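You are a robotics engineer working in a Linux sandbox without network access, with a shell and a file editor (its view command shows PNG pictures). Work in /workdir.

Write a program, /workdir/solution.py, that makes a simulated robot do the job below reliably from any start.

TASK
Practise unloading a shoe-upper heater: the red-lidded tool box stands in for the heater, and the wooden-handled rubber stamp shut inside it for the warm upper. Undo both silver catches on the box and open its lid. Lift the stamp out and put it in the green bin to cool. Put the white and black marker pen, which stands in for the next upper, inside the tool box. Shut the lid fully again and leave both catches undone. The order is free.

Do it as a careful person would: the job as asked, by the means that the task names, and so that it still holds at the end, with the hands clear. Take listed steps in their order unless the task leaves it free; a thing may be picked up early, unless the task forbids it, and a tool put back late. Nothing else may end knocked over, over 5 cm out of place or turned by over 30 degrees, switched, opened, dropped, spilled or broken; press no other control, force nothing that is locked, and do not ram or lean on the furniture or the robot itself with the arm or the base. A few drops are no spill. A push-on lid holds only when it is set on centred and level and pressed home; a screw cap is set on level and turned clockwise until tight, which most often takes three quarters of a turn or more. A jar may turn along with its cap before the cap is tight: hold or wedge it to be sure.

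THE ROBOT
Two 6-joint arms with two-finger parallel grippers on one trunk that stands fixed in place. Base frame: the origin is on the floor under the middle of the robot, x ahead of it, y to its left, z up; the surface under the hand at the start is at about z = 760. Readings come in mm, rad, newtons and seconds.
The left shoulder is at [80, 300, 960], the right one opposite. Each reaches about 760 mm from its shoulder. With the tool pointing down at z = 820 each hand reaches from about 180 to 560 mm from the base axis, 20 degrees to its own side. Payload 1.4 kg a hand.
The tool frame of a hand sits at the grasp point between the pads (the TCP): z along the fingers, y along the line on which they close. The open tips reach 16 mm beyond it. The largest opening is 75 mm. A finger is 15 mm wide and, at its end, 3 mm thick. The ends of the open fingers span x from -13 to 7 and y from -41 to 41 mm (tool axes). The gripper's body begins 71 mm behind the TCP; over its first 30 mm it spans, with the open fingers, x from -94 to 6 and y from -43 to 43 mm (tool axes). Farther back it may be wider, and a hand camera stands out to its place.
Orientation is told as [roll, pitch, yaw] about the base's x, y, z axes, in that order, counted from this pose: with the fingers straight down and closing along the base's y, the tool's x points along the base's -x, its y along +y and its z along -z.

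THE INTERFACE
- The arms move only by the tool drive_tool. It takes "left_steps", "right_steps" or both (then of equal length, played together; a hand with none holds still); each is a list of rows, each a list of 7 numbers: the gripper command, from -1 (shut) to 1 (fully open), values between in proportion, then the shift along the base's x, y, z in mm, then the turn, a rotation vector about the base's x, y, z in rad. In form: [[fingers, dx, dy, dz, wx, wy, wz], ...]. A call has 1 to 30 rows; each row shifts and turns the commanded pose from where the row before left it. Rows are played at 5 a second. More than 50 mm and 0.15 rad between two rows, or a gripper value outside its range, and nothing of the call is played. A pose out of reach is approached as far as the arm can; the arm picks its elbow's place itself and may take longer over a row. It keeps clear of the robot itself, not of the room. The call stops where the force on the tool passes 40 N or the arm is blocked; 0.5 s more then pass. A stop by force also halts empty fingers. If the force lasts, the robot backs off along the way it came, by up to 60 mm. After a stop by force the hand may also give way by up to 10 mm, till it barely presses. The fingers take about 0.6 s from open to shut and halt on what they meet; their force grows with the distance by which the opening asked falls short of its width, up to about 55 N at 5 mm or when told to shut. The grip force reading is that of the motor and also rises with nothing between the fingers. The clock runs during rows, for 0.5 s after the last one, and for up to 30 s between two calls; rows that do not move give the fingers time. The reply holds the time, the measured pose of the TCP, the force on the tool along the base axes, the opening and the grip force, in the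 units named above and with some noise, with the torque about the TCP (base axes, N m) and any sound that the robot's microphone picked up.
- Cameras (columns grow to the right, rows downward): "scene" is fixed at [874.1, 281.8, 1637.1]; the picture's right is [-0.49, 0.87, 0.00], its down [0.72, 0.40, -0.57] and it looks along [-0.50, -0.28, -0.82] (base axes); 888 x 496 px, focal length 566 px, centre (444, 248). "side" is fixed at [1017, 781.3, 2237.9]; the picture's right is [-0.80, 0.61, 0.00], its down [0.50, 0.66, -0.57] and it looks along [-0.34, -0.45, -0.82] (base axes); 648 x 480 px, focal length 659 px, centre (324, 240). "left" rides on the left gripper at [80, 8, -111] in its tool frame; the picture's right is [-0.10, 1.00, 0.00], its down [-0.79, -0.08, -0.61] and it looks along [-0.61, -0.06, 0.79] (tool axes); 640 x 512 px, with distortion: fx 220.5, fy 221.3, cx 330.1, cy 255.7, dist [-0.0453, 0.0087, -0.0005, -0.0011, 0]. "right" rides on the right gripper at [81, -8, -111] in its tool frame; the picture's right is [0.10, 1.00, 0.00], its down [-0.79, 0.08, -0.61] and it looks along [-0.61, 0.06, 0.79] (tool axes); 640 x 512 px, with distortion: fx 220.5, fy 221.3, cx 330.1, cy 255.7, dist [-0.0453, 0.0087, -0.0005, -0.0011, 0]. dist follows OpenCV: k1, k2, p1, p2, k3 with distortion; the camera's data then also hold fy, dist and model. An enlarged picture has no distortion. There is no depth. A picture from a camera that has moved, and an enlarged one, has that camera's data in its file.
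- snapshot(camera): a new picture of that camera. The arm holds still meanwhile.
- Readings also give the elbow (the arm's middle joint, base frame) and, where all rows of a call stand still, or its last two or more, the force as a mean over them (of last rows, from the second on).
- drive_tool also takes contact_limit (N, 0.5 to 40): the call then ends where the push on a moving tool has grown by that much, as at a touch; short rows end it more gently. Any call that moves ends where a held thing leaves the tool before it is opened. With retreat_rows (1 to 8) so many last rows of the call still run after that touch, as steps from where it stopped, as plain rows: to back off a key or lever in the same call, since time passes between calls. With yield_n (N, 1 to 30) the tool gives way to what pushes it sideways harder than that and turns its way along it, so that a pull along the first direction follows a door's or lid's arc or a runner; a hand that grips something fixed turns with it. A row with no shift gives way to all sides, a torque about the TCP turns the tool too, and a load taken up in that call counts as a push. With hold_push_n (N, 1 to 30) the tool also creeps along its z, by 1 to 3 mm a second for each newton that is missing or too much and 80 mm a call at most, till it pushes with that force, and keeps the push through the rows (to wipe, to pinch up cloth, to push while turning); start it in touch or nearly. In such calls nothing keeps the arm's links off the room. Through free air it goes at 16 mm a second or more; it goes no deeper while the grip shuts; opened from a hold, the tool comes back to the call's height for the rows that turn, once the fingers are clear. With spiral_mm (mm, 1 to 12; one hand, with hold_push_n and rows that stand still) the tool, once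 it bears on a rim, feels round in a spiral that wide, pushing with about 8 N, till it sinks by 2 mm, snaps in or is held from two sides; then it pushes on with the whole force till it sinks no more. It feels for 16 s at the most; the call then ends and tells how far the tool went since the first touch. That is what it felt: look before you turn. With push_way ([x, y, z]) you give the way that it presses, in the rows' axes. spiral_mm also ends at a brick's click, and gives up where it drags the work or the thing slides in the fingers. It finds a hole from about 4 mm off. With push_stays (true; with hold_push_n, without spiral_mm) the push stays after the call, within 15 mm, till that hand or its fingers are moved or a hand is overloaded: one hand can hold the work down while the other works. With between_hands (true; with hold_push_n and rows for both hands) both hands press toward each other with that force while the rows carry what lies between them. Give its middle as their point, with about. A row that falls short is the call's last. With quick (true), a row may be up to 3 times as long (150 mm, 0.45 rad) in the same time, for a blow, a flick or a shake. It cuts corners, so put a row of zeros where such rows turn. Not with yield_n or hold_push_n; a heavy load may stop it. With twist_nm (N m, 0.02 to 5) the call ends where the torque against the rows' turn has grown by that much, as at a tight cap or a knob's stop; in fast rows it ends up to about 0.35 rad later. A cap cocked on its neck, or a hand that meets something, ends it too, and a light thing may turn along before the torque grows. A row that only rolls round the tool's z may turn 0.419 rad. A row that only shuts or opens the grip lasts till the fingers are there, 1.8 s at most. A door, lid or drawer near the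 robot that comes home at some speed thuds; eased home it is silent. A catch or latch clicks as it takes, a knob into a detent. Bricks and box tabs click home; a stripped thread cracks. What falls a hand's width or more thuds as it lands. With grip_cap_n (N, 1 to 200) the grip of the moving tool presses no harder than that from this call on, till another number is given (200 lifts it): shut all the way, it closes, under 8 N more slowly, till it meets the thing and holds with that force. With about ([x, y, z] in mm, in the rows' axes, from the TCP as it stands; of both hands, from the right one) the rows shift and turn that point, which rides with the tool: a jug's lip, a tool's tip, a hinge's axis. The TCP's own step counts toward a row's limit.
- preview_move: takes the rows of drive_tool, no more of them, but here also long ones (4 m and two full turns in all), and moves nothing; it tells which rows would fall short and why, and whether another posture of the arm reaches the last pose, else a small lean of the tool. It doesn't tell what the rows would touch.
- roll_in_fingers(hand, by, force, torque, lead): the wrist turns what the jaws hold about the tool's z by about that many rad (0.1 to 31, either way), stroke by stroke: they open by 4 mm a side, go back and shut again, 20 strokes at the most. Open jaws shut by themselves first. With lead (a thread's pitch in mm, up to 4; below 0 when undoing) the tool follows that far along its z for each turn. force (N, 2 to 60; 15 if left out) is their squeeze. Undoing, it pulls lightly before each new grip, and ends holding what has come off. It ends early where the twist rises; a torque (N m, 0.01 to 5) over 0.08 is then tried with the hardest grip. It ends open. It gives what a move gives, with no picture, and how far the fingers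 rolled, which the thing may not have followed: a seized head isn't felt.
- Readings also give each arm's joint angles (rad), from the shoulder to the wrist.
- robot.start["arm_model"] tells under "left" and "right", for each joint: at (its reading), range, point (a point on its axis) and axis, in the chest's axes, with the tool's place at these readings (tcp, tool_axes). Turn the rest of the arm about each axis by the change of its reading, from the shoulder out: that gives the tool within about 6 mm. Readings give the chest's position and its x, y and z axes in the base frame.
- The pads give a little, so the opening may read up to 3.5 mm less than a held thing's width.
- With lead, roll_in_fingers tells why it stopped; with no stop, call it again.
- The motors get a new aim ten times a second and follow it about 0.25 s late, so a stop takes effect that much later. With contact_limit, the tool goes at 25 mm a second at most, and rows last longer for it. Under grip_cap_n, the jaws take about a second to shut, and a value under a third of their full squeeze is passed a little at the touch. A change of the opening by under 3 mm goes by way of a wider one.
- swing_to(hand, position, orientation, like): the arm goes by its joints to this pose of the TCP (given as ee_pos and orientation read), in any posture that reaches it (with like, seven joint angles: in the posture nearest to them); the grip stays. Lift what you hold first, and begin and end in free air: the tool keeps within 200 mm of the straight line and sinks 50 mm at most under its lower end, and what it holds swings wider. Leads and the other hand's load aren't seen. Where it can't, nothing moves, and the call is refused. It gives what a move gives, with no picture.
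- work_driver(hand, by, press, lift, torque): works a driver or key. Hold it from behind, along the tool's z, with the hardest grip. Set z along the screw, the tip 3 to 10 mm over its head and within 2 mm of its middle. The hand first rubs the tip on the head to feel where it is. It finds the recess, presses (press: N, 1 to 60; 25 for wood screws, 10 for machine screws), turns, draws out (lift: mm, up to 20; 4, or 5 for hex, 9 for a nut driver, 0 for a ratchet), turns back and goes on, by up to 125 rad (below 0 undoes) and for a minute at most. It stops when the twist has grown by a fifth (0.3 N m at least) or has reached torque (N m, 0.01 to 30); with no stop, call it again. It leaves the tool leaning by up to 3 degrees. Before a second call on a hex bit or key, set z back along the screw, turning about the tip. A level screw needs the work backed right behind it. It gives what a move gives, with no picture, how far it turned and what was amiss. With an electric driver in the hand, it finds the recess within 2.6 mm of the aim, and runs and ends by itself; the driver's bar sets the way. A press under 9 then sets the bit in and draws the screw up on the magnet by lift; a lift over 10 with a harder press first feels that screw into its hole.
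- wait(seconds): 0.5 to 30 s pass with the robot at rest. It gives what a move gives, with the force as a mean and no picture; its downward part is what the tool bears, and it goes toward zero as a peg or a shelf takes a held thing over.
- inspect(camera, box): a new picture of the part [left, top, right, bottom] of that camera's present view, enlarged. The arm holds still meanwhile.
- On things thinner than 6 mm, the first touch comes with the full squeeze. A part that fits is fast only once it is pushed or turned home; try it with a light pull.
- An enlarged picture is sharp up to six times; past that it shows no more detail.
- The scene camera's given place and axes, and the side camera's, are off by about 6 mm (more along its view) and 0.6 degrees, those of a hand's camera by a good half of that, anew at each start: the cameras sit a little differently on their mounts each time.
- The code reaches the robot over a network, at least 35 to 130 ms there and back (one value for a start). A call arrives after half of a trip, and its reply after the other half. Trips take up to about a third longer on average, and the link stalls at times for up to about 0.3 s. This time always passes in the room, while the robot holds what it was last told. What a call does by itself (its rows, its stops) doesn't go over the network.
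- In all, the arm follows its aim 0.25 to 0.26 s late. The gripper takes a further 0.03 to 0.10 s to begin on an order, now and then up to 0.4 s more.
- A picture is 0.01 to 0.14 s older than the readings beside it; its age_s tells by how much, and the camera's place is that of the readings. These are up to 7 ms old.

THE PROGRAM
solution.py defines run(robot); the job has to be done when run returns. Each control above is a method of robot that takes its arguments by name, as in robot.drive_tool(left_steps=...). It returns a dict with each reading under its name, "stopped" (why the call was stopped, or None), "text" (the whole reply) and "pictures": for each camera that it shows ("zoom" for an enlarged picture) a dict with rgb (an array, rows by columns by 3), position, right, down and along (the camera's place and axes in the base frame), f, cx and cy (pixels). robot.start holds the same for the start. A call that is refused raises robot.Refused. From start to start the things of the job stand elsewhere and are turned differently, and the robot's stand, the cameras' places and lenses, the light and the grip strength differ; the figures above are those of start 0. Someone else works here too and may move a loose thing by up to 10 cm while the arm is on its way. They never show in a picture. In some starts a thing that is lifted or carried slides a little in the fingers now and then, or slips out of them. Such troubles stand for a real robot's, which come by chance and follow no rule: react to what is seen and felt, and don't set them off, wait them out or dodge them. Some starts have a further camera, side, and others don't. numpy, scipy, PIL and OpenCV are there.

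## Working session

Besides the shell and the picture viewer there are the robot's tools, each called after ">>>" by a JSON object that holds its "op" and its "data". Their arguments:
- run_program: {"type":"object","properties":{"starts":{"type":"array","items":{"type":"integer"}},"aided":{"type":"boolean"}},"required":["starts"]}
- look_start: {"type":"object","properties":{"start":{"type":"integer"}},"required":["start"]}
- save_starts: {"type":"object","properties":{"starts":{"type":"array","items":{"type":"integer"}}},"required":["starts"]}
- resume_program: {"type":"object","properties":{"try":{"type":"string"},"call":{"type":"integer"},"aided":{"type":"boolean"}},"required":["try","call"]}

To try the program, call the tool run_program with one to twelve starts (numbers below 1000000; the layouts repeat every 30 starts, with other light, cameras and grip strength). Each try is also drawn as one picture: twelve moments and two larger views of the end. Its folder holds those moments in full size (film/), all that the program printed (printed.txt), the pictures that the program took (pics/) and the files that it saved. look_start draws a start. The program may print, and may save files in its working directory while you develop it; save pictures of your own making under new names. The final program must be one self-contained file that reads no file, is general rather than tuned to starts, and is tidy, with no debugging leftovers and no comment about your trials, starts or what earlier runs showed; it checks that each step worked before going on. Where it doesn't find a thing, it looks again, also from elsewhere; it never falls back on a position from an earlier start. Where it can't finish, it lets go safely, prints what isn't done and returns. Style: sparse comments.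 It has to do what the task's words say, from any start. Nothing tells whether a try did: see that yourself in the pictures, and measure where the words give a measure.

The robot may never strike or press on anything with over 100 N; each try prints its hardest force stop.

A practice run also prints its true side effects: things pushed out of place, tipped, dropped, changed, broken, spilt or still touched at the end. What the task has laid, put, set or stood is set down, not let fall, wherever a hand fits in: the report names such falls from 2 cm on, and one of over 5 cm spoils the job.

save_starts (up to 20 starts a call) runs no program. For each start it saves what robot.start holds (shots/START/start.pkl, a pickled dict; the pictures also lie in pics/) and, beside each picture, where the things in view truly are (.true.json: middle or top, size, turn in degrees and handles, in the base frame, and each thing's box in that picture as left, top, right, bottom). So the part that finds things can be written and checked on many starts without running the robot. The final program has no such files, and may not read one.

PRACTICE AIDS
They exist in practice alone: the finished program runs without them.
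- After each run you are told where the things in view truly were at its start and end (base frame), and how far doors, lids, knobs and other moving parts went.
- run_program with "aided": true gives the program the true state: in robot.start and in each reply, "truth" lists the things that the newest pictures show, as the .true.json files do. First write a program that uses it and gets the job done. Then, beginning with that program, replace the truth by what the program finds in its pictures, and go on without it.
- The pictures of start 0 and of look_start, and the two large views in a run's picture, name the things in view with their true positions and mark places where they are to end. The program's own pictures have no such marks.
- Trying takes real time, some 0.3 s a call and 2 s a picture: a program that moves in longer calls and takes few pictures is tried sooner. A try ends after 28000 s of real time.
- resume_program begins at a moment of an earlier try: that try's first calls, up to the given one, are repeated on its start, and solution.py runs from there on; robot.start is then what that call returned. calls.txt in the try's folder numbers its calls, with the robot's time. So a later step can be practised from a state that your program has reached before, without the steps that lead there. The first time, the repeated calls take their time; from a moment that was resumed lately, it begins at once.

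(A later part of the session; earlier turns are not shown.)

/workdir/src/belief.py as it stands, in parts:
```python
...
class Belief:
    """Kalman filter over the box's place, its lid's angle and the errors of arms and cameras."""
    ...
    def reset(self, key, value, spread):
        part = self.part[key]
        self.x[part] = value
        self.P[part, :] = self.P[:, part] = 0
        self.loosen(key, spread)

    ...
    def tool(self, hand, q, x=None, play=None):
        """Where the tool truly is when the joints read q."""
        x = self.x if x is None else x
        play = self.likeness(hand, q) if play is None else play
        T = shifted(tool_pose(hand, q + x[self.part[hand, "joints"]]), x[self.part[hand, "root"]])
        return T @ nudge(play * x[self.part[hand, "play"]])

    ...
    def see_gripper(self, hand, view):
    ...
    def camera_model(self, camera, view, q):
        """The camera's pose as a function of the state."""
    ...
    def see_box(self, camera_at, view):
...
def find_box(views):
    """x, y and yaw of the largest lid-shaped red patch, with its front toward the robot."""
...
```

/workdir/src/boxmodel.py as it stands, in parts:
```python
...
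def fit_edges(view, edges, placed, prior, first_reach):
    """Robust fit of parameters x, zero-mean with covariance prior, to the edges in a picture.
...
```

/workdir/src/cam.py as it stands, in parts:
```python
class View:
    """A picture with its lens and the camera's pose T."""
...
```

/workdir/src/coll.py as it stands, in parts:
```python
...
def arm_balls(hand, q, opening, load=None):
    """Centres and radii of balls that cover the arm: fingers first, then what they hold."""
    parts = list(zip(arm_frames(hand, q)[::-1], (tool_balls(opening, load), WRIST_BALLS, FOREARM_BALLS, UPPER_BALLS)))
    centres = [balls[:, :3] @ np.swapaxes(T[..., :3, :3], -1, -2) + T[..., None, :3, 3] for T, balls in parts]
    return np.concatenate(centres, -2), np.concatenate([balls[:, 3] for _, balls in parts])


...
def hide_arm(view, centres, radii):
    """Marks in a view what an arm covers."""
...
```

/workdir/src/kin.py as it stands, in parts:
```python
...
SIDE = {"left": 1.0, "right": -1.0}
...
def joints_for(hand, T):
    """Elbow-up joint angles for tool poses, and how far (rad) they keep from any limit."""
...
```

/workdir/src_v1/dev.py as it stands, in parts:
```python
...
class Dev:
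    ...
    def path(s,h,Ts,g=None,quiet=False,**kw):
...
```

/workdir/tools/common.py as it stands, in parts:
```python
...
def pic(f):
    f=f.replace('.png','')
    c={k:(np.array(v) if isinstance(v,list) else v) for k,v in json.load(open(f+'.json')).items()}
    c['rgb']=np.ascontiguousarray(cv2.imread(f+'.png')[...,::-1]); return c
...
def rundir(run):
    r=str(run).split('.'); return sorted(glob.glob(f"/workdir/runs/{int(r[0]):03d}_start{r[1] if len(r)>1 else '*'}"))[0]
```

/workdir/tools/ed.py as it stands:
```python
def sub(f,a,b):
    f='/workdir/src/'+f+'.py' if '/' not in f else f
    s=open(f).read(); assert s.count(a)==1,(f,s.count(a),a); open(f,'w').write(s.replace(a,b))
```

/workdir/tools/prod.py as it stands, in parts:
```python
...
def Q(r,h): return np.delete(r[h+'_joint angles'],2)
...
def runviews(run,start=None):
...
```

>>> {"op": "run_program", "data": {"starts": [57,19,21,22,23,24,26,28], "aided": true}}

```text
start 57: the program ran to its end; ended at 412 s after 318 calls; force stops 0; side effects: none; picture: runs/035_start57/film.png
truly, at the start (base frame, mm): left tool box catch middle [450.0, 162.0, 880.0], turned to 0.1 degrees (shut 0.0, open 80.0); right tool box catch middle [450.0, -62.0, 880.0], turned to 0.1 degrees (shut 0.0, open 80.0); tool box lid middle [563.0, 50.0, 927.0], turned to -0.0 degrees (shut 0.0, open 105.0); counting bin middle [486.0, -267.0, 795.0], turned -129.0 degrees; marker pen middle [735.0, -92.0, 769.0], turned -125.0 degrees; tool box middle [562.0, 50.0, 821.0], turned -90.0 degrees; paper packing slip middle [462.0, -435.0, 760.0], its own corners [[407.0, -363.0, 761.0], [412.0, -511.0, 760.0], [517.0, -507.0, 760.0], [512.0, -359.0, 761.0]], 100% lying open; ink pad middle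 [770.0, -350.0, 768.0], turned -90.0 degrees; washer middle [633.0, 464.0, 772.0], turned -119.0 degrees; washer middle [667.0, 449.0, 770.0], turned -127.0 degrees; washer middle [659.0, 472.0, 772.0], turned 106.0 degrees; washer middle [644.0, 508.0, 770.0], turned -50.0 degrees; washer middle [671.0, 504.0, 770.0], turned 23.0 degrees; washer middle [655.0, 531.0, 771.0], turned 153.0 degrees; washer middle [687.0, 473.0, 772.0], turned 103.0 degrees; washer middle [695.0, 469.0, 770.0], turned 106.0 degrees
truly, at the end (base frame, mm): left tool box catch middle [483.0, 178.0, 854.0], turned to 80.0 degrees (shut 0.0, open 80.0); right tool box catch middle [434.0, -40.0, 854.0], turned to 80.0 degrees (shut 0.0, open 80.0); tool box lid middle [581.0, 41.0, 927.0], turned to -0.0 degrees (shut 0.0, open 105.0); rubber stamp middle [492.0, -265.0, 803.0], turned -116.0 degrees; counting bin middle [486.0, -267.0, 795.0], turned -129.0 degrees; marker pen middle [825.0, -140.0, 770.0], turned -117.0 degrees; tool box middle [581.0, 41.0, 821.0], turned -103.0 degrees; paper packing slip middle [462.0, -435.0, 760.0], its own corners [[407.0, -363.0, 761.0], [412.0, -511.0, 760.0], [517.0, -507.0, 760.0], [512.0, -359.0, 761.0]], 100% lying open; washer middle [633.0, 464.0, 772.0], turned -119.0 degrees; washer middle [659.0, 472.0, 772.0], turned 106.0 degrees; washer middle [667.0, 449.0, 770.0], turned -127.0 degrees; washer middle [644.0, 508.0, 770.0], turned -50.0 degrees
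truly, parts that move: left tool box catch turns from 0 (shut) to 80 (open) degrees: 0.1 at the start, 0 to 80 on the way, 80 at the end; right tool box catch turns from 0 (shut) to 80 (open) degrees: 0.1 at the start, 0 to 80 on the way, 80 at the end; tool box lid turns from 0 (shut) to 105 (open) degrees: -0 at the start, -0 to 105 on the way, -0 at the end; battery fan vanes turns from 0 (shut) to 180 (open) degrees: 0 at the start, 0 to 0 on the way, 0 at the end; battery fan speed dial turns from 0 (shut) to 120 (open) degrees: 0 at the start, 0 to 0 on the way, 0 at the end
While laying the marker pen within reach: the grip missed the marker pen.
While laying the marker pen within reach: the marker pen can't be grasped where it lies.
While laying the marker pen within reach: the marker pen can't be grasped where it lies.
While laying the marker pen within reach: the marker pen can't be grasped where it lies.
While laying the marker pen within reach: the marker pen can't be grasped where it lies.
Not done: laying the marker pen within reach.
While moving the stamp from the tool box to the green bin: the left arm was stopped: stopped in row 5 (left hand): the held thing left the tool; the commanded pose is now the measured one.
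While moving the stamp from the tool box to the green bin: the tool box didn't slide as meant.
While putting the marker pen in the tool box: the marker pen can't be grasped where it lies.
While putting the marker pen in the tool box: the marker pen can't be grasped where it lies.
While putting the marker pen in the tool box: the marker pen can't be grasped where it lies.
While putting the marker pen in the tool box: the marker pen can't be grasped where it lies.
While putting the marker pen in the tool box: the marker pen can't be grasped where it lies.
Not done: putting the marker pen in the tool box.

start 19: the program ran to its end; ended at 402 s after 258 calls; force stops 0; side effects: none; picture: runs/035_start19/film.png
truly, at the start (base frame, mm): left tool box catch middle [610.0, 256.0, 880.0], turned to 0.1 degrees (shut 0.0, open 80.0); right tool box catch middle [451.0, 97.0, 880.0], turned to 0.1 degrees (shut 0.0, open 80.0); tool box lid middle [610.0, 97.0, 927.0], turned to -0.0 degrees (shut 0.0, open 105.0); counting bin middle [411.0, -110.0, 795.0], turned -132.0 degrees; marker pen middle [626.0, -182.0, 769.0], turned -5.0 degrees; tool box middle [610.0, 97.0, 821.0], turned -135.0 degrees; ink pad middle [474.0, -332.0, 768.0], turned -135.0 degrees; paper packing slip middle [196.0, -175.0, 760.0], its own corners [[208.0, -85.0, 761.0], [107.0, -193.0, 760.0], [184.0, -265.0, 760.0], [285.0, -156.0, 761.0]], 100% lying open; battery fan speed dial middle [617.0, -433.0, 807.0], turned to 0.0 degrees (shut 0.0, open 120.0); battery fan middle [611.0, -503.0, 959.0], turned 175.0 degrees; battery fan vanes middle [615.0, -462.0, 1025.0], turned to 0.0 degrees (shut 0.0, open 180.0); reject bin middle [767.0, -378.0, 805.0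], turned -135.0 degrees; rusty small nut middle [764.0, -403.0, 769.0], turned -90.0 degrees; rusty lock nut middle [781.0, -364.0, 770.0], turned -115.0 degrees; small washer middle [814.0, -238.0, 765.0], turned -106.0 degrees; small washer middle [823.0, -267.0, 765.0], turned -113.0 degrees
truly, at the end (base frame, mm): left tool box catch middle [597.0, 269.0, 854.0], turned to 80.0 degrees (shut 0.0, open 80.0); right tool box catch middle [437.0, 112.0, 854.0], turned to 80.0 degrees (shut 0.0, open 80.0); tool box lid middle [605.0, 101.0, 927.0], turned to -0.0 degrees (shut 0.0, open 105.0); rubber stamp middle [407.0, -109.0, 803.0], turned -160.0 degrees; counting bin middle [410.0, -110.0, 795.0], turned -132.0 degrees; tool box middle [604.0, 101.0, 821.0], turned -136.0 degrees; battery fan vanes middle [615.0, -462.0, 1025.0], turned to 0.0 degrees (shut 0.0, open 180.0); ink pad middle [474.0, -332.0, 768.0], turned -135.0 degrees; battery fan middle [611.0, -503.0, 959.0], turned 175.0 degrees; paper packing slip middle [196.0, -175.0, 760.0], its own corners [[208.0, -85.0, 761.0], [107.0, -193.0, 760.0], [184.0, -265.0, 760.0], [285.0, -156.0, 761.0]], 100% lying open; battery fan speed dial middle [617.0, -433.0, 807.0], turned to 0.0 degrees (shut 0.0, open 120.0)
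truly, parts that move: left tool box catch turns from 0 (shut) to 80 (open) degrees: 0.1 at the start, 0 to 80 on the way, 80 at the end; right tool box catch turns from 0 (shut) to 80 (open) degrees: 0.1 at the start, 0 to 80 on the way, 80 at the end; tool box lid turns from 0 (shut) to 105 (open) degrees: -0 at the start, -0 to 105 on the way, -0 at the end; battery fan speed dial turns from 0 (shut) to 120 (open) degrees: 0 at the start, 0 to 0 on the way, 0 at the end; battery fan vanes turns from 0 (shut) to 180 (open) degrees: 0 at the start, 0 to 0 on the way, 0 at the end

start 21: the program ran to its end; ended at 305 s after 222 calls; force stops 0; side effects: none; picture: runs/035_start21/film.png
truly, at the start (base frame, mm): left tool box catch middle [574.0, 291.0, 880.0], turned to 0.1 degrees (shut 0.0, open 80.0); right tool box catch middle [416.0, 133.0, 880.0], turned to 0.1 degrees (shut 0.0, open 80.0); tool box lid middle [575.0, 132.0, 927.0], turned to -0.0 degrees (shut 0.0, open 105.0); rubber stamp middle [541.0, 95.0, 803.0], turned -135.0 degrees; counting bin middle [336.0, -152.0, 795.0], turned 124.0 degrees; marker pen middle [517.0, -173.0, 769.0], turned 32.0 degrees; tool box middle [575.0, 133.0, 821.0], turned -135.0 degrees; ink pad middle [438.0, -297.0, 768.0], turned -135.0 degrees; battery fan speed dial middle [582.0, -398.0, 807.0], turned to 0.0 degrees (shut 0.0, open 120.0); battery fan middle [576.0, -468.0, 959.0], turned 175.0 degrees; battery fan vanes middle [579.0, -427.0, 1025.0], turned to 0.0 degrees (shut 0.0, open 180.0); paper packing slip middle [161.0, -139.0, 760.0], its own corners [[173.0, -49.0, 761.0], [72.0, -158.0, 760.0], [148.0, -229.0, 760.0], [249.0, -121.0, 761.0]], 100% lying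 open; reject bin middle [732.0, -343.0, 805.0], turned -135.0 degrees; rusty small nut middle [728.0, -368.0, 769.0], turned -90.0 degrees; small washer middle [778.0, -202.0, 765.0], turned -106.0 degrees; small washer middle [788.0, -232.0, 765.0], turned -113.0 degrees
truly, at the end (base frame, mm): left tool box catch middle [559.0, 306.0, 854.0], turned to 80.0 degrees (shut 0.0, open 80.0); right tool box catch middle [401.0, 148.0, 854.0], turned to 80.0 degrees (shut 0.0, open 80.0); tool box lid middle [569.0, 138.0, 927.0], turned to -0.0 degrees (shut 0.0, open 105.0); rubber stamp middle [341.0, -147.0, 803.0], turned -174.0 degrees; counting bin middle [336.0, -152.0, 795.0], turned 124.0 degrees; tool box middle [569.0, 139.0, 821.0], turned -135.0 degrees; battery fan vanes middle [579.0, -427.0, 1025.0], turned to 0.0 degrees (shut 0.0, open 180.0); ink pad middle [438.0, -297.0, 768.0], turned -135.0 degrees; battery fan middle [576.0, -468.0, 959.0], turned 175.0 degrees; battery fan speed dial middle [582.0, -398.0, 807.0], turned to 0.0 degrees (shut 0.0, open 120.0); paper packing slip middle [161.0, -139.0, 760.0], its own corners [[173.0, -49.0, 761.0], [72.0, -158.0, 760.0], [148.0, -229.0, 760.0], [249.0, -121.0, 761.0]], 100% lying open
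truly, parts that move: left tool box catch turns from 0 (shut) to 80 (open) degrees: 0.1 at the start, 0.1 to 80 on the way, 80 at the end; right tool box catch turns from 0 (shut) to 80 (open) degrees: 0.1 at the start, -0 to 80 on the way, 80 at the end; tool box lid turns from 0 (shut) to 105 (open) degrees: -0 at the start, -0 to 105 on the way, -0 at the end; battery fan speed dial turns from 0 (shut) to 120 (open) degrees: 0 at the start, 0 to 0 on the way, 0 at the end; battery fan vanes turns from 0 (shut) to 180 (open) degrees: 0 at the start, 0 to 0 on the way, 0 at the end

start 22: the program ran to its end; ended at 296 s after 209 calls; force stops 0; side effects: none; picture: runs/035_start22/film.png
truly, at the start (base frame, mm): left tool box catch middle [574.0, 291.0, 880.0], turned to 0.1 degrees (shut 0.0, open 80.0); right tool box catch middle [416.0, 133.0, 880.0], turned to 0.1 degrees (shut 0.0, open 80.0); tool box lid middle [575.0, 132.0, 927.0], turned to -0.0 degrees (shut 0.0, open 105.0); rubber stamp middle [541.0, 95.0, 803.0], turned -135.0 degrees; counting bin middle [353.0, -97.0, 795.0], turned 52.0 degrees; marker pen middle [562.0, -165.0, 769.0], turned -122.0 degrees; tool box middle [575.0, 133.0, 821.0], turned -135.0 degrees; ink pad middle [438.0, -297.0, 768.0], turned -135.0 degrees; battery fan speed dial middle [582.0, -398.0, 807.0], turned to 0.0 degrees (shut 0.0, open 120.0); battery fan middle [576.0, -468.0, 959.0], turned 175.0 degrees; battery fan vanes middle [579.0, -427.0, 1025.0], turned to 0.0 degrees (shut 0.0, open 180.0); paper packing slip middle [161.0, -139.0, 760.0], its own corners [[173.0, -49.0, 761.0], [72.0, -158.0, 760.0], [148.0, -229.0, 760.0], [249.0, -121.0, 761.0]], 100% lying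 open; reject bin middle [732.0, -343.0, 805.0], turned -135.0 degrees; rusty small nut middle [728.0, -368.0, 769.0], turned -90.0 degrees; small washer middle [778.0, -202.0, 765.0], turned -106.0 degrees; small washer middle [788.0, -232.0, 765.0], turned -113.0 degrees
truly, at the end (base frame, mm): left tool box catch middle [559.0, 307.0, 854.0], turned to 80.0 degrees (shut 0.0, open 80.0); right tool box catch middle [400.0, 149.0, 854.0], turned to 80.0 degrees (shut 0.0, open 80.0); tool box lid middle [568.0, 139.0, 927.0], turned to -0.0 degrees (shut 0.0, open 105.0); rubber stamp middle [355.0, -97.0, 803.0], turned -159.0 degrees; counting bin middle [353.0, -97.0, 795.0], turned 52.0 degrees; tool box middle [568.0, 139.0, 821.0], turned -135.0 degrees; battery fan vanes middle [579.0, -427.0, 1025.0], turned to 0.0 degrees (shut 0.0, open 180.0); ink pad middle [438.0, -297.0, 768.0], turned -135.0 degrees; battery fan middle [576.0, -468.0, 959.0], turned 175.0 degrees; battery fan speed dial middle [582.0, -398.0, 807.0], turned to 0.0 degrees (shut 0.0, open 120.0); paper packing slip middle [161.0, -139.0, 760.0], its own corners [[173.0, -49.0, 761.0], [72.0, -158.0, 760.0], [148.0, -229.0, 760.0], [249.0, -121.0, 761.0]], 100% lying open
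truly, parts that move: left tool box catch turns from 0 (shut) to 80 (open) degrees: 0.1 at the start, 0 to 80 on the way, 80 at the end; right tool box catch turns from 0 (shut) to 80 (open) degrees: 0.1 at the start, -0 to 80 on the way, 80 at the end; tool box lid turns from 0 (shut) to 105 (open) degrees: -0 at the start, -0 to 105 on the way, -0 at the end; battery fan speed dial turns from 0 (shut) to 120 (open) degrees: 0 at the start, 0 to 0 on the way, 0 at the end; battery fan vanes turns from 0 (shut) to 180 (open) degrees: 0 at the start, 0 to 0 on the way, 0 at the end

start 23: the program ran to its end; ended at 301 s after 210 calls; force stops 0; side effects: none; picture: runs/035_start23/film.png
truly, at the start (base frame, mm): left tool box catch middle [610.0, 256.0, 880.0], turned to 0.1 degrees (shut 0.0, open 80.0); right tool box catch middle [451.0, 97.0, 880.0], turned to 0.1 degrees (shut 0.0, open 80.0); tool box lid middle [610.0, 97.0, 927.0], turned to -0.0 degrees (shut 0.0, open 105.0); rubber stamp middle [576.0, 60.0, 803.0], turned -135.0 degrees; counting bin middle [345.0, -59.0, 795.0], turned -58.0 degrees; marker pen middle [514.0, -203.0, 769.0], turned -35.0 degrees; tool box middle [610.0, 97.0, 821.0], turned -135.0 degrees; ink pad middle [474.0, -332.0, 768.0], turned -135.0 degrees; paper packing slip middle [196.0, -175.0, 760.0], its own corners [[208.0, -85.0, 761.0], [107.0, -193.0, 760.0], [184.0, -265.0, 760.0], [285.0, -156.0, 761.0]], 100% lying open; battery fan speed dial middle [617.0, -433.0, 807.0], turned to 0.0 degrees (shut 0.0, open 120.0); battery fan middle [611.0, -503.0, 959.0], turned 175.0 degrees; battery fan vanes middle [615.0, -462.0, 1025.0], turned to 0.0 degrees (shut 0.0, open 180.0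); reject bin middle [767.0, -378.0, 805.0], turned -135.0 degrees; rusty small nut middle [764.0, -403.0, 769.0], turned -90.0 degrees; small washer middle [814.0, -238.0, 765.0], turned -106.0 degrees; small washer middle [823.0, -267.0, 765.0], turned -113.0 degrees
truly, at the end (base frame, mm): left tool box catch middle [595.0, 269.0, 854.0], turned to 80.0 degrees (shut 0.0, open 80.0); right tool box catch middle [435.0, 112.0, 854.0], turned to 80.0 degrees (shut 0.0, open 80.0); tool box lid middle [603.0, 101.0, 927.0], turned to -0.0 degrees (shut 0.0, open 105.0); rubber stamp middle [345.0, -57.0, 803.0], turned -160.0 degrees; counting bin middle [345.0, -59.0, 795.0], turned -58.0 degrees; tool box middle [603.0, 101.0, 821.0], turned -136.0 degrees; battery fan vanes middle [615.0, -462.0, 1025.0], turned to 0.0 degrees (shut 0.0, open 180.0); ink pad middle [474.0, -332.0, 768.0], turned -135.0 degrees; battery fan middle [611.0, -503.0, 959.0], turned 175.0 degrees; paper packing slip middle [196.0, -175.0, 760.0], its own corners [[208.0, -85.0, 761.0], [107.0, -193.0, 760.0], [184.0, -265.0, 760.0], [285.0, -156.0, 761.0]], 100% lying open; battery fan speed dial middle [617.0, -433.0, 807.0], turned to 0.0 degrees (shut 0.0, open 120.0)
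truly, parts that move: left tool box catch turns from 0 (shut) to 80 (open) degrees: 0.1 at the start, -0 to 80 on the way, 80 at the end; right tool box catch turns from 0 (shut) to 80 (open) degrees: 0.1 at the start, 0 to 80 on the way, 80 at the end; tool box lid turns from 0 (shut) to 105 (open) degrees: -0 at the start, -0 to 105 on the way, -0 at the end; battery fan speed dial turns from 0 (shut) to 120 (open) degrees: 0 at the start, 0 to 0 on the way, 0 at the end; battery fan vanes turns from 0 (shut) to 180 (open) degrees: 0 at the start, 0 to 0 on the way, 0 at the end

start 24: the program ran to its end; ended at 334 s after 339 calls; force stops 0; side effects: none; picture: runs/035_start24/film.png
truly, at the start (base frame, mm): left tool box catch middle [574.0, 150.0, 880.0], turned to 0.1 degrees (shut 0.0, open 80.0); right tool box catch middle [416.0, -9.0, 880.0], turned to 0.1 degrees (shut 0.0, open 80.0); tool box lid middle [575.0, -9.0, 927.0], turned to -0.0 degrees (shut 0.0, open 105.0); counting bin middle [297.0, -164.0, 795.0], turned 33.0 degrees; marker pen middle [544.0, -308.0, 769.0], turned 13.0 degrees; tool box middle [575.0, -9.0, 821.0], turned -135.0 degrees; ink pad middle [438.0, -438.0, 768.0], turned -135.0 degrees; paper packing slip middle [161.0, -281.0, 760.0], its own corners [[173.0, -191.0, 761.0], [72.0, -299.0, 760.0], [148.0, -371.0, 760.0], [249.0, -262.0, 761.0]], 100% lying open; battery fan speed dial middle [582.0, -540.0, 807.0], turned to 0.0 degrees (shut 0.0, open 120.0); battery fan vanes middle [579.0, -568.0, 1025.0], turned to 0.0 degrees (shut 0.0, open 180.0); battery fan middle [576.0, -609.0, 959.0], turned 175.0 degrees; reject bin middle [732.0, -484.0, 805.0], turned -135.0 degrees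; small washer middle [788.0, -373.0, 765.0], turned -113.0 degrees; small washer middle [816.0, -382.0, 766.0], turned -84.0 degrees
truly, at the end (base frame, mm): left tool box catch middle [565.0, 159.0, 854.0], turned to 80.0 degrees (shut 0.0, open 80.0); right tool box catch middle [407.0, 0.0, 858.0], turned to 70.4 degrees (shut 0.0, open 80.0); tool box lid middle [575.0, -9.0, 927.0], turned to -0.0 degrees (shut 0.0, open 105.0); counting bin middle [297.0, -164.0, 795.0], turned 33.0 degrees; marker pen middle [544.0, -308.0, 769.0], turned 13.0 degrees; tool box middle [575.0, -9.0, 821.0], turned -135.0 degrees; battery fan vanes middle [579.0, -568.0, 1025.0], turned to 0.0 degrees (shut 0.0, open 180.0); ink pad middle [438.0, -438.0, 768.0], turned -135.0 degrees; paper packing slip middle [161.0, -281.0, 760.0], its own corners [[173.0, -191.0, 761.0], [72.0, -299.0, 760.0], [148.0, -371.0, 760.0], [249.0, -262.0, 761.0]], 100% lying open; battery fan middle [576.0, -609.0, 959.0], turned 175.0 degrees; battery fan speed dial middle [582.0, -540.0, 807.0], turned to 0.0 degrees (shut 0.0, open 120.0)
truly, parts that move: left tool box catch turns from 0 (shut) to 80 (open) degrees: 0.1 at the start, 0.1 to 80 on the way, 80 at the end; right tool box catch turns from 0 (shut) to 80 (open) degrees: 0.1 at the start, -0 to 70.4 on the way, 70.4 at the end; tool box lid turns from 0 (shut) to 105 (open) degrees: -0 at the start, -0 to -0 on the way, -0 at the end; battery fan speed dial turns from 0 (shut) to 120 (open) degrees: 0 at the start, 0 to 0 on the way, 0 at the end; battery fan vanes turns from 0 (shut) to 180 (open) degrees: 0 at the start, 0 to 0 on the way, 0 at the end
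While moving the stamp from the tool box to the green bin: the lid doesn't come up with the finger.
While moving the stamp from the tool box to the green bin: the lid doesn't come up with the finger.
While moving the stamp from the tool box to the green bin: the lid doesn't come up with the finger.
While moving the stamp from the tool box to the green bin: the lid doesn't come up with the finger.
While moving the stamp from the tool box to the green bin: the lid doesn't come up with the finger.
Not done: moving the stamp from the tool box to the green bin.
While putting the marker pen in the tool box: the lid doesn't come up with the finger.
While putting the marker pen in the tool box: the lid doesn't come up with the finger.
While putting the marker pen in the tool box: the lid doesn't come up with the finger.
While putting the marker pen in the tool box: the lid doesn't come up with the finger.
While putting the marker pen in the tool box: the lid doesn't come up with the finger.
Not done: putting the marker pen in the tool box.

start 26: the program ran to its end; ended at 582 s after 351 calls; force stops 0; side effects: none; picture: runs/035_start26/film.png
truly, at the start (base frame, mm): left tool box catch middle [610.0, 256.0, 880.0], turned to 0.1 degrees (shut 0.0, open 80.0); right tool box catch middle [451.0, 97.0, 880.0], turned to 0.1 degrees (shut 0.0, open 80.0); tool box lid middle [610.0, 97.0, 927.0], turned to -0.0 degrees (shut 0.0, open 105.0); rubber stamp middle [576.0, 60.0, 803.0], turned -135.0 degrees; counting bin middle [313.0, -70.0, 795.0], turned 133.0 degrees; marker pen middle [422.0, -125.0, 769.0], turned 21.0 degrees; tool box middle [610.0, 97.0, 821.0], turned -135.0 degrees; ink pad middle [474.0, -332.0, 768.0], turned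 -135.0 degrees; paper packing slip middle [196.0, -175.0, 760.0], its own corners [[208.0, -85.0, 761.0], [107.0, -193.0, 760.0], [184.0, -265.0, 760.0], [285.0, -156.0, 761.0]], 100% lying open; battery fan speed dial middle [617.0, -433.0, 807.0], turned to 0.0 degrees (shut 0.0, open 120.0); battery fan middle [611.0, -503.0, 959.0], turned 175.0 degrees; battery fan vanes middle [615.0, -462.0, 1025.0], turned to 0.0 degrees (shut 0.0, open 180.0); reject bin middle [767.0, -378.0, 805.0], turned -135.0 degrees; rusty small nut middle [764.0, -403.0, 769.0], turned -90.0 degrees; rusty lock nut middle [781.0, -364.0, 770.0], turned -115.0 degrees
truly, at the end (base frame, mm): left tool box catch middle [594.0, 269.0, 854.0], turned to 80.0 degrees (shut 0.0, open 80.0); right tool box catch middle [435.0, 111.0, 854.0], turned to 80.0 degrees (shut 0.0, open 80.0); tool box lid middle [603.0, 101.0, 927.0], turned to -0.0 degrees (shut 0.0, open 105.0); rubber stamp middle [312.0, -64.0, 803.0], turned -169.0 degrees; counting bin middle [313.0, -69.0, 795.0], turned 133.0 degrees; tool box middle [602.0, 101.0, 821.0], turned -135.0 degrees; battery fan vanes middle [615.0, -462.0, 1025.0], turned to 0.0 degrees (shut 0.0, open 180.0); ink pad middle [474.0, -332.0, 768.0], turned -135.0 degrees; battery fan middle [611.0, -503.0, 959.0], turned 175.0 degrees; paper packing slip middle [196.0, -175.0, 760.0], its own corners [[208.0, -85.0, 761.0], [107.0, -193.0, 760.0], [184.0, -265.0, 760.0], [285.0, -156.0, 761.0]], 100% lying open; battery fan speed dial middle [617.0, -433.0, 807.0], turned to 0.0 degrees (shut 0.0, open 120.0)
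truly, parts that move: left tool box catch turns from 0 (shut) to 80 (open) degrees: 0.1 at the start, 0 to 80 on the way, 80 at the end; right tool box catch turns from 0 (shut) to 80 (open) degrees: 0.1 at the start, -0 to 80 on the way, 80 at the end; tool box lid turns from 0 (shut) to 105 (open) degrees: -0 at the start, -0 to 105 on the way, -0 at the end; battery fan speed dial turns from 0 (shut) to 120 (open) degrees: 0 at the start, 0 to 0 on the way, 0 at the end; battery fan vanes turns from 0 (shut) to 180 (open) degrees: 0 at the start, 0 to 0 on the way, 0 at the end
While putting the marker pen in the tool box: the marker pen can't be found.
While putting the marker pen in the tool box: the marker pen can't be found.
While putting the marker pen in the tool box: the marker pen can't be found.
While putting the marker pen in the tool box: the marker pen can't be found.
While putting the marker pen in the tool box: the marker pen can't be found.
Not done: putting the marker pen in the tool box.

start 28: the program ran to its end; ended at 396 s after 239 calls; force stops 1, the hardest at 40 N; side effects: none; picture: runs/035_start28/film.png
truly, at the start (base frame, mm): left tool box catch middle [574.0, 150.0, 880.0], turned to 0.1 degrees (shut 0.0, open 80.0); right tool box catch middle [416.0, -9.0, 880.0], turned to 0.1 degrees (shut 0.0, open 80.0); tool box lid middle [575.0, -9.0, 927.0], turned to -0.0 degrees (shut 0.0, open 105.0); counting bin middle [292.0, -155.0, 795.0], turned 33.0 degrees; marker pen middle [597.0, -308.0, 769.0], turned 135.0 degrees; tool box middle [575.0, -9.0, 821.0], turned -135.0 degrees; ink pad middle [438.0, -438.0, 768.0], turned -135.0 degrees; paper packing slip middle [161.0, -281.0, 760.0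], its own corners [[173.0, -191.0, 761.0], [72.0, -299.0, 760.0], [148.0, -371.0, 760.0], [249.0, -262.0, 761.0]], 100% lying open; battery fan speed dial middle [582.0, -540.0, 807.0], turned to 0.0 degrees (shut 0.0, open 120.0); battery fan vanes middle [579.0, -568.0, 1025.0], turned to 0.0 degrees (shut 0.0, open 180.0); battery fan middle [576.0, -609.0, 959.0], turned 175.0 degrees; reject bin middle [732.0, -484.0, 805.0], turned -135.0 degrees; rusty small nut middle [728.0, -509.0, 769.0], turned -90.0 degrees; small washer middle [788.0, -373.0, 765.0], turned -113.0 degrees; small washer middle [807.0, -362.0, 766.0], turned -105.0 degrees; small washer middle [810.0, -341.0, 765.0], turned -88.0 degrees
truly, at the end (base frame, mm): left tool box catch middle [562.0, 162.0, 854.0], turned to 80.0 degrees (shut 0.0, open 80.0); right tool box catch middle [402.0, 6.0, 854.0], turned to 80.0 degrees (shut 0.0, open 80.0); tool box lid middle [570.0, -6.0, 927.0], turned to -0.0 degrees (shut 0.0, open 105.0); rubber stamp middle [293.0, -156.0, 803.0], turned -30.0 degrees; counting bin middle [292.0, -155.0, 795.0], turned 33.0 degrees; tool box middle [570.0, -6.0, 821.0], turned -136.0 degrees; battery fan vanes middle [579.0, -568.0, 1025.0], turned to 0.0 degrees (shut 0.0, open 180.0); ink pad middle [438.0, -438.0, 768.0], turned -135.0 degrees; paper packing slip middle [161.0, -281.0, 760.0], its own corners [[173.0, -191.0, 761.0], [72.0, -299.0, 760.0], [148.0, -371.0, 760.0], [249.0, -262.0, 761.0]], 100% lying open; battery fan middle [576.0, -609.0, 959.0], turned 175.0 degrees; battery fan speed dial middle [582.0, -540.0, 807.0], turned to 0.0 degrees (shut 0.0, open 120.0)
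truly, parts that move: left tool box catch turns from 0 (shut) to 80 (open) degrees: 0.1 at the start, 0 to 80 on the way, 80 at the end; right tool box catch turns from 0 (shut) to 80 (open) degrees: 0.1 at the start, 0 to 80 on the way, 80 at the end; tool box lid turns from 0 (shut) to 105 (open) degrees: -0 at the start, -0 to 105 on the way, -0 at the end; battery fan speed dial turns from 0 (shut) to 120 (open) degrees: 0 at the start, 0 to 0 on the way, 0 at the end; battery fan vanes turns from 0 (shut) to 180 (open) degrees: 0 at the start, 0 to 0 on the way, 0 at the end
While moving the stamp from the tool box to the green bin: the left arm was stopped: stopped in row 1 (left hand): the force on the tool passed its limit at 40 N (the readings are from after the stop); the commanded pose is now the measured one.
```

```bash
cd /workdir && ./nn 35.24 20 105 | grep -v "share" | cut -c1-150; grep -E "^(6[0-9]|7[0-2]) " runs/035_start24/notes.txt | grep -E "fit|settle" | cut -c1-110; ls runs/035_start24/pics | sed -n 22,34p | tr '\n' ' '; cat tools/ov.py | head -20
```

```text
22 come_to_box 13 False
22 catch 112.0 3.2 box [579.1 -8.3] -135.1 true [576 -11] -135.0 [0.1, 0.1, -0.0]
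30 settle 4 1.0
33 snap 5 [113.8 -141.1 120.5]
39 catch 112.0 2.58 box [579.1 -8.3] -135.1 true [576 -11] -135.0 [0.1, 0.1, -0.0]
46 snap 6.5 [112.4 -148.9 104.8]
52 catch 112.0 0.89 box [579.1 -8.3] -135.1 true [577 -11] -135.0 [0.1, 70.2, -0.0]
57 come_to_box 8 True
57 catch -112.0 3.05 box [581.5 -8.9] -135.2 true [577 -11] -135.0 [0.1, 70.2, -0.0]
67 snap 6.5 [-105.4 -151 104.4]
73 catch -112.0 0.82 box [582.2 -8.6] -135.2 true [577 -11] -135.0 [80.0, 70.3, -0.0]
74 stroke left [0 -90 0 0 80]
78 come_to_box 10 False
84 settle 4 1.3
88 @ ('lift', 4) tip [-3.8 -91 173.1] depth 5 a 13.9 lag [-5.3 -8.6] 74.6 
93 read_lid [0.96, 0.06]
93 place_box [3, 3, 0.012] box [581.4 -8.8] -135.1 true [577 -11] -135.0 [80.0, 70.3, -0.0]
93 TROUBLE the lid doesn't come up with the finger
93 == checkpoint
97 come_to_box 31 False
99 catch 112.0 0.85 box [581.4 -9] -135.1 true [577 -11] -135.0 [80.0, 70.3, -0.0]
103 come_to_box 9 True
103 catch -112.0 0.83 box [582 -9] -135.1 true [577 -11] -135.0 [80.0, 70.3, -0.0]
103 stroke left [0 -90 0 0 80]
60    fit n=37 share=0.36 surprise=1 d=[ 0.2  0.2 -0.6] [-0.1  0.1  0.1  0. ]
63    settle 3 0.7
009_right.png 012_right.json 012_right.png 016_left.json 016_left.png 018_left.json 018_left.png 019_scene.json 019_scene.png 020_side.json 020_side.png 023_scene.json 023_scene.png from prod import *
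# ov.py run n,n,n [cols] [w] : views with hidden mask outline
run=sys.argv[1]; ns=eval('['+sys.argv[2]+']'); ims=[]
for v in runviews(run):
    if v['n'] in ns:
        w=mkview(v); im=w.rgb.copy()
        cs,_=cv2.findContours(np.uint8(w.hidden),cv2.RETR_LIST,cv2.CHAIN_APPROX_NONE); cv2.drawContours(im,cs,-1,(0,200,255),1)
        a,b,k=box_edges(apply(inverse(v['box']),w.eye),v['lid'])
        for p in w.project(apply(v['box'],a)): cv2.circle(im,(int(p[0]+.5),int(p[1]+.5)),1,(255,255,0),-1)
        cv2.putText(im,f"{v['n']} {v['camera']} {v['fitted']}",(5,25),0,0.8,(255,255,0),2); ims.append(im)
cols=int(sys.argv[3]) if len(sys.argv)>3 else 3; W=int(sys.argv[4]) if len(sys.argv)>4 else 540
save('/workdir/v/a.png',tile(ims,cols,(W,int(W*.8))))
```

```bash
cd /workdir && grep -E "^([0-9]|1[0-9]|2[0-6]|39|52|57|73|78|80|93) " runs/035_start24/notes.txt | grep -E "fit" | cut -c1-110; grep "lift" runs/035_start24/notes.txt | cut -c1-100; cd tools; python3 ov.py 35.24 16,18,22,39,78,80
```

```text
3    fit n=153 share=0.86 surprise=2 d=[ 8.4 -5.3 14. ] [0.1 0.3 0.2 0. ]
4    fit n=158 share=0.87 surprise=1 d=[ 1.1 -0.3 -2. ] [ 0.1 -0.5 -0.1  0. ]
5    fit n=17 share=0.19 surprise=0 d=[0.3 2.5 2.6] [-1.6  0.   0.1  0. ]
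6    fit n=95 share=0.77 surprise=2 d=[1.4 1.9 1.7] [-0.5 -1.5  3.7 -0. ]
9    fit n=114 share=0.78 surprise=3 d=[-2.1 -2.6 -1.2] [0.3 0.7 0.2 0. ]
11    fit n=126 share=0.76 surprise=0 d=[-1.4 -0.6  0.5] [ 0.   0.2 -0.1  0. ]
14    fit n=103 share=0.64 surprise=4 d=[ 7.5 10.2  2.1] [-2.7  0.7  4.3  0. ]
16    fit n=50 share=0.34 surprise=3 d=[-1.5 -3.7 -0.2] [-0.  -0.2 -0.6  0. ]
17    fit n=156 share=0.88 surprise=0 d=[0.3 0.9 0.5] [ 0.  -0.   0.1  0. ]
18    fit n=162 share=0.89 surprise=0 d=[ 0.5 -0.3 -0.6] [-0. -0.  0. -0.]
22    fit n=52 share=0.31 surprise=2 d=[-2.  -1.5 -3.6] [-0.4  0.5  0.1  0. ]
25    fit n=35 share=0.38 surprise=2 d=[-0.4  1.9  0.1] [-0.3  0.2  0.3 -0. ]
39    fit n=51 share=0.31 surprise=3 d=[-2.  -1.3 -3.7] [-0.4  0.6  0.   0. ]
52    fit n=49 share=0.30 surprise=3 d=[-2.1 -0.9 -4.1] [-0.4  0.5  0.2 -0. ]
57    fit n=89 share=0.56 surprise=5 d=[-0.7 -3.6 -5.9] [-0.1 -0.   0.6 -0. ]
73    fit n=98 share=0.60 surprise=1 d=[-1.3 -0.3 -0.7] [-0.1  0.1  0.2 -0. ]
78    fit n=26 share=0.25 surprise=1 d=[-1.6  2.1 -0.8] [-0.1  0.  -0.1 -0. ]
80    fit n=7 share=0.16 surprise=1 d=[-1.6  0.8 -0.6] [-0.   0.1 -0.1  0. ]
93    fit n=157 share=0.89 surprise=0 d=[-1.4  1.2 -0.1] [0.  0.1 0.1 0. ]
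93    fit n=164 share=0.90 surprise=0 d=[ 0.2 -0.2 -0.4] [-0. -0.  0. -0.]
93    fit n=9 share=0.16 surprise=1 d=[-1.7  1.2 -0.7] [ 0.   0.1 -0.2  0. ]
88 @ ('lift', 4) tip [ -3.8 -91.  173.1] depth 5 a 13.9 lag [-5.3 -8.6] 74.6 
114 @ ('lift', 4) tip [ -2.2 -90.4 169.3] depth 6 a 13.0 lag [-0.4 -6. ] 74.6 
144 @ ('lift', 4) tip [ -3.9 -90.7 169.6] depth 6 a 13.0 lag [-0.9 -5.7] 74.6 
169 @ ('lift', 4) tip [ -4.4 -88.2 173.9] depth 7 a 14.3 lag [-1.8 -8. ] 74.6 
195 @ ('lift', 4) tip [ -4.1 -87.6 173.2] depth 8 a 14.2 lag [-1.  -8.8] 74.6 
219 @ ('lift', 4) tip [ -3.7 -89.9 171. ] depth 7 a 13.4 lag [-2.8 -8.8] 74.6 
243 @ ('lift', 4) tip [ -2.9 -89.6 169.2] depth 7 a 13.0 lag [ 0.2 -6.2] 74.6 
268 @ ('lift', 4) tip [ -4.6 -91.1 170.6] depth 5 a 13.3 lag [-2.4 -6.6] 74.6 
296 @ ('lift', 4) tip [ -4.5 -87.2 173.4] depth 9 a 14.2 lag [-1.3 -8.5] 74.6 
321 @ ('lift', 4) tip [ -5.1 -88.  170.5] depth 8 a 13.4 lag [ -0.8 -10.5] 74.6 
```

View /workdir/v/a.png

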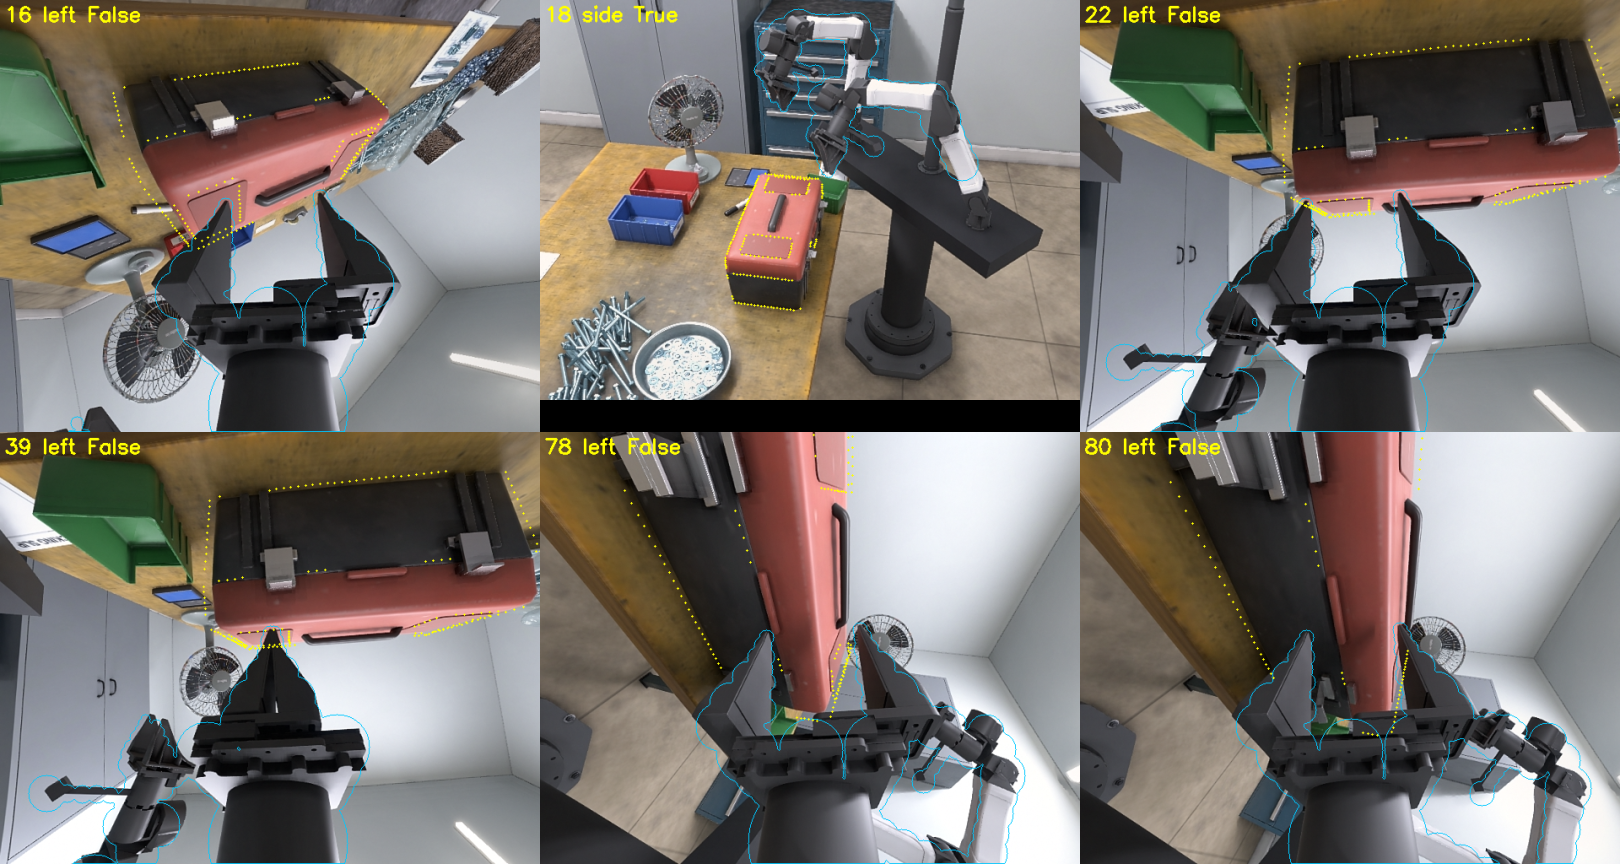

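```bash
cd /workdir && sed -n 70,160p src/boxmodel.py; cd tools; python3 ov.py 35.24 5,14,57 3 500
```

```text
    L = lid_pose(angle)
    lid_eye = apply(inverse(L), eye)
    handle = [-90, -15, 180], [90, 15, 215]
    a, b = outline_of(LID_SHELL, lid_eye, angle > 0.05)
    keep = ~crosses(lid_eye, a, *handle, 9) & ~crosses(lid_eye, a, [-45, -116, 121], [45, -104.5, 137], 9)
    parts = [(apply(L, a[keep]), apply(L, b[keep]), LID_EDGE)]
    if lid_eye[2] > LID_TOP + 40:
        for pad in LID_PADS:
            keep = ~crosses(lid_eye, pad, *handle)
            parts.append((apply(L, pad[keep]), apply(L, np.roll(pad, -1, 0)[keep]), PAD_EDGE))
    a, b = outline_of(BODY_SHELL, eye, False)
    keep = ~crosses(lid_eye, apply(inverse(L), (a + b) / 2), [-203, -107, 121], [203, 107, 180])
    parts.append((a[keep], b[keep], BODY_EDGE))
    a, b = (np.vstack([part[k] for part in parts]) for k in (0, 1))
    kind = np.concatenate([np.full(len(part[0]), part[2]) for part in parts])
    middle = (a + b) / 2
    keep = (np.linalg.norm(b - a, axis=1) > 5) & ~crosses(eye, middle, [-186, -90, 3], [186, 90, 100])
    keep &= ~crosses(eye, middle, [-193, -101, 100], [193, 101, 121], 0.95)
    for x in CATCH_X:
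        keep &= ~crosses(eye, middle, [x - 25, -132, 90], [x + 25, -104.5, 148], 9)
        for y in (-101, 101):
            keep &= ~crosses(eye, middle, [1.3 * x - 25, y - 7, -3], [1.3 * x + 25, y + 7, 110], 1.05)
    return a[keep], b[keep], kind[keep]


def match_edges(view, a, b, kind, reach):
    """Searches across segments, given in the camera's frame, for the edge that each should show."""
    middle = view.pixels_of((a + b) / 2)
    along = unit(view.pixels_of(b) - view.pixels_of(a))
    outward = np.c_[-along[:, 1], along[:, 0]]
    steps = np.arange(-reach - 4, reach + 5)
    line = middle[:, None] + steps[:, None] * outward[:, None]
    rgb = sum(view.sample(line + k * along[:, None]) for k in (-1.5, 0, 1.5)) / 3
    inner, outer = (rgb[:, :-8] + rgb[:, 1:-7]) / 2, (rgb[:, 8:] + rgb[:, 7:-1]) / 2
    fits = np.choose(kind[:, None], [
        redness(inner) * (1 - redness(outer)),
        darkness(inner) * woodness(outer),
        redness(outer) * ramp(outer[..., 0] - inner[..., 0], 5, 15) * ramp(inner[..., 0] / (outer[..., 0] + 1), 0.55, 0.7),
        ramp(outer.max(-1) / (inner.max(-1) + 8), 1.0, 1.5) * ramp(np.ptp(inner, axis=-1), 45, 25)])
    slope = np.linalg.norm(rgb[:, 2:] - rgb[:, :-2], axis=-1)
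    score = fits * slope[:, 3:-3] ** 0.5 * view.shows(line[:, 4:-4], 4) * np.exp(-(steps[4:-4] / reach) ** 2 / 2)
    score *= (slope[:, 3:-3] >= slope[:, 2:-4]) & (slope[:, 3:-3] >= slope[:, 4:-2])
    rows, best = np.arange(len(a)), score.argmax(1)
    left, peak, right = (slope[rows, best + k] for k in (2, 3, 4))
    offset = steps[best + 4] + np.clip((right - left) / np.maximum(4 * peak - 2 * left - 2 * right, 1e-3), -0.5, 0.5)
    shown = view.shows(middle, 4) & (a[:, 2] > 20) & (b[:, 2] > 20)
    found = shown & (fits[rows, best] > 0.35) & (score[rows, best] > 0.6)
    return middle + offset[:, None] * outward, outward, found, shown


def nudge(x):
    return pose(turn(x[3:6]), x[:3])


def nudge_of(T):
    return np.r_[T[:3, 3], turn_of(T[:3, :3])]


def slopes(function, x, step=1e-4):
    value = function(x)
    return value, np.stack([(function(x + e) - value) / step for e in np.eye(len(x)) * step], 1)


def fit_edges(view, edges, placed, prior, first_reach):
    """Robust fit of parameters x, zero-mean with covariance prior, to the edges in a picture.

    edges(x) gives the model's segments, placed(x, points, kind) their place in the camera's frame.
    Returns x, its information matrix, the number of edges that fit and their share of those in view.
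    """
    stiffness = np.linalg.inv(prior)
    x = np.zeros(len(prior))
    for reach in [r for r in (60, 45, 30, 20, 12, 8, 5, 4, 3) if r <= first_reach]:
        a, b, kind = edges(x)
        pixels, outward, found, shown = match_edges(view, placed(x, a, kind), placed(x, b, kind), kind, reach)
        if found.sum() < 10:
            return x, 0 * prior, 0, 0.0
        middle, kind, pixels, outward = (a + b)[found] / 2, kind[found], pixels[found], outward[found]
        for k in range(4):
            miss, J = slopes(lambda x: ((view.pixels_of(placed(x, middle, kind)) - pixels) * outward).sum(1), x)
            scale = max(reach / (2 + 1.5 * k), 0.7)
            weight = EDGE_WEIGHT[kind] / (1 + (miss / scale) ** 2) ** 2 / (4 * scale ** 2)
            information = J.T @ (J * weight[:, None])
            x = x - np.linalg.solve(information + stiffness, J.T @ (weight * miss) + stiffness @ x)
    good = int((np.abs(miss) < 1.5).sum())
    return x, information, good, good / shown.sum()
```

View /workdir/v/a.png

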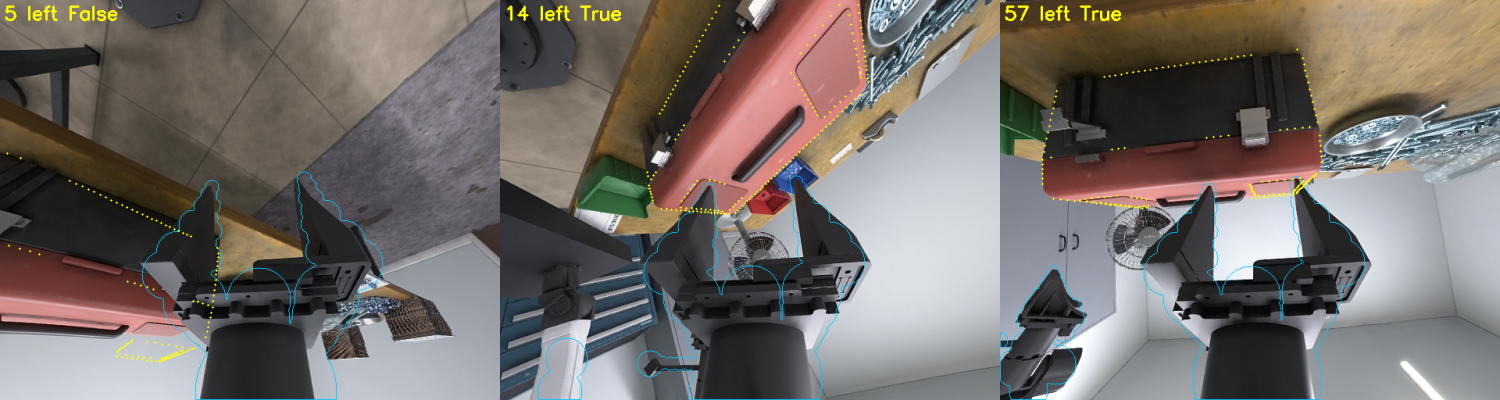

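```bash
cd /workdir && python3 - <<'E'
import sys; sys.path.insert(0,'/workdir/tools')
from ed import sub
sub('boxmodel','''def fit_edges(view, edges, placed, prior, first_reach):''','''def fit_edges(view, edges, placed, prior, first_reach, guess=0.0):''')
sub('boxmodel','''    x = np.zeros(len(prior))
''','''    x = np.zeros(len(prior)) + guess
''')
E
cp src/belief.py /tmp/belief_old.py
cd tools; cat > rp.py <<'E'
from prod import *
import time
if len(sys.argv)>2 and sys.argv[2]=='old': exec(open('/tmp/belief_old.py').read())
last=['']
def note(*a,**k):
    if a and 'fit n' in str(a[0]): last[0]=a[0]
import prod; prod.note=note
import re
runs=[]
for r in sys.argv[1].split(','):
    runs+=[r] if '.' in r else [r+'.'+d.split('start')[-1] for d in sorted(glob.glob(f'/workdir/runs/{int(r):03d}_*'))]
tot=[];t0=time.time()
for r in runs:
    V=[v for v in runviews(r)]; b=Belief(); out=[]
    b.reset('box',find_box([View(pic(v['file'])) for v in V[:2] if v['camera'] not in SIDE]),[15,15,.06])
    stop=[int(l.split()[0]) for l in open(rundir(r)+'/notes.txt') if "('lift', 4)" in l or ' handle ' in l and 'cheapest' not in l][0]
    for v in V:
        if v['n']>stop: break
        c=v['camera']; w=View(pic(v['file'])); now=v['call']
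        if c not in SIDE and not v['fitted']: continue
        if c in SIDE and now[c+'_opening']>74: b.see_gripper(c,w)
        at=b.camera_model(c,w,Q(now,c) if c in SIDE else None); w.T=at(b.x)
        for h in SIDE: hide_arm(w,*arm_balls(h,joints_for(h,b.tool(h,Q(now,h)))[0],v['op'][h],v['load'][h]))
        g=b.see_box(at,w) if b.see_box.__code__.co_argcount==3 else b.see_box(c,at,w)
        if c in SIDE:
            n,sh,su=re.match(r'.*n=(\d+) share=([\d.]+) surprise=(\d+)',last[0]).groups()
            out.append(f"{c[0] if c=='right' else ''}{round(float(sh)*100)}{'' if g else '!'}{'W' if 'wide' in last[0] else ''}"); tot.append((float(sh),g))
    print(r,' '.join(out),flush=True)
print(np.mean(tot,0).round(3).tolist(),round(time.time()-t0))
E
OMP_NUM_THREADS=1 OPENBLAS_NUM_THREADS=1 python3 rp.py 32,34,35 old
```

```text
Traceback (most recent call last):
  File "/workdir/tools/rp.py", line 21, in <module>
    if c in SIDE and now[c+'_opening']>74: b.see_gripper(c,w)
                     ~~~^^^^^^^^^^^^^^
KeyError: 'right_opening'
```

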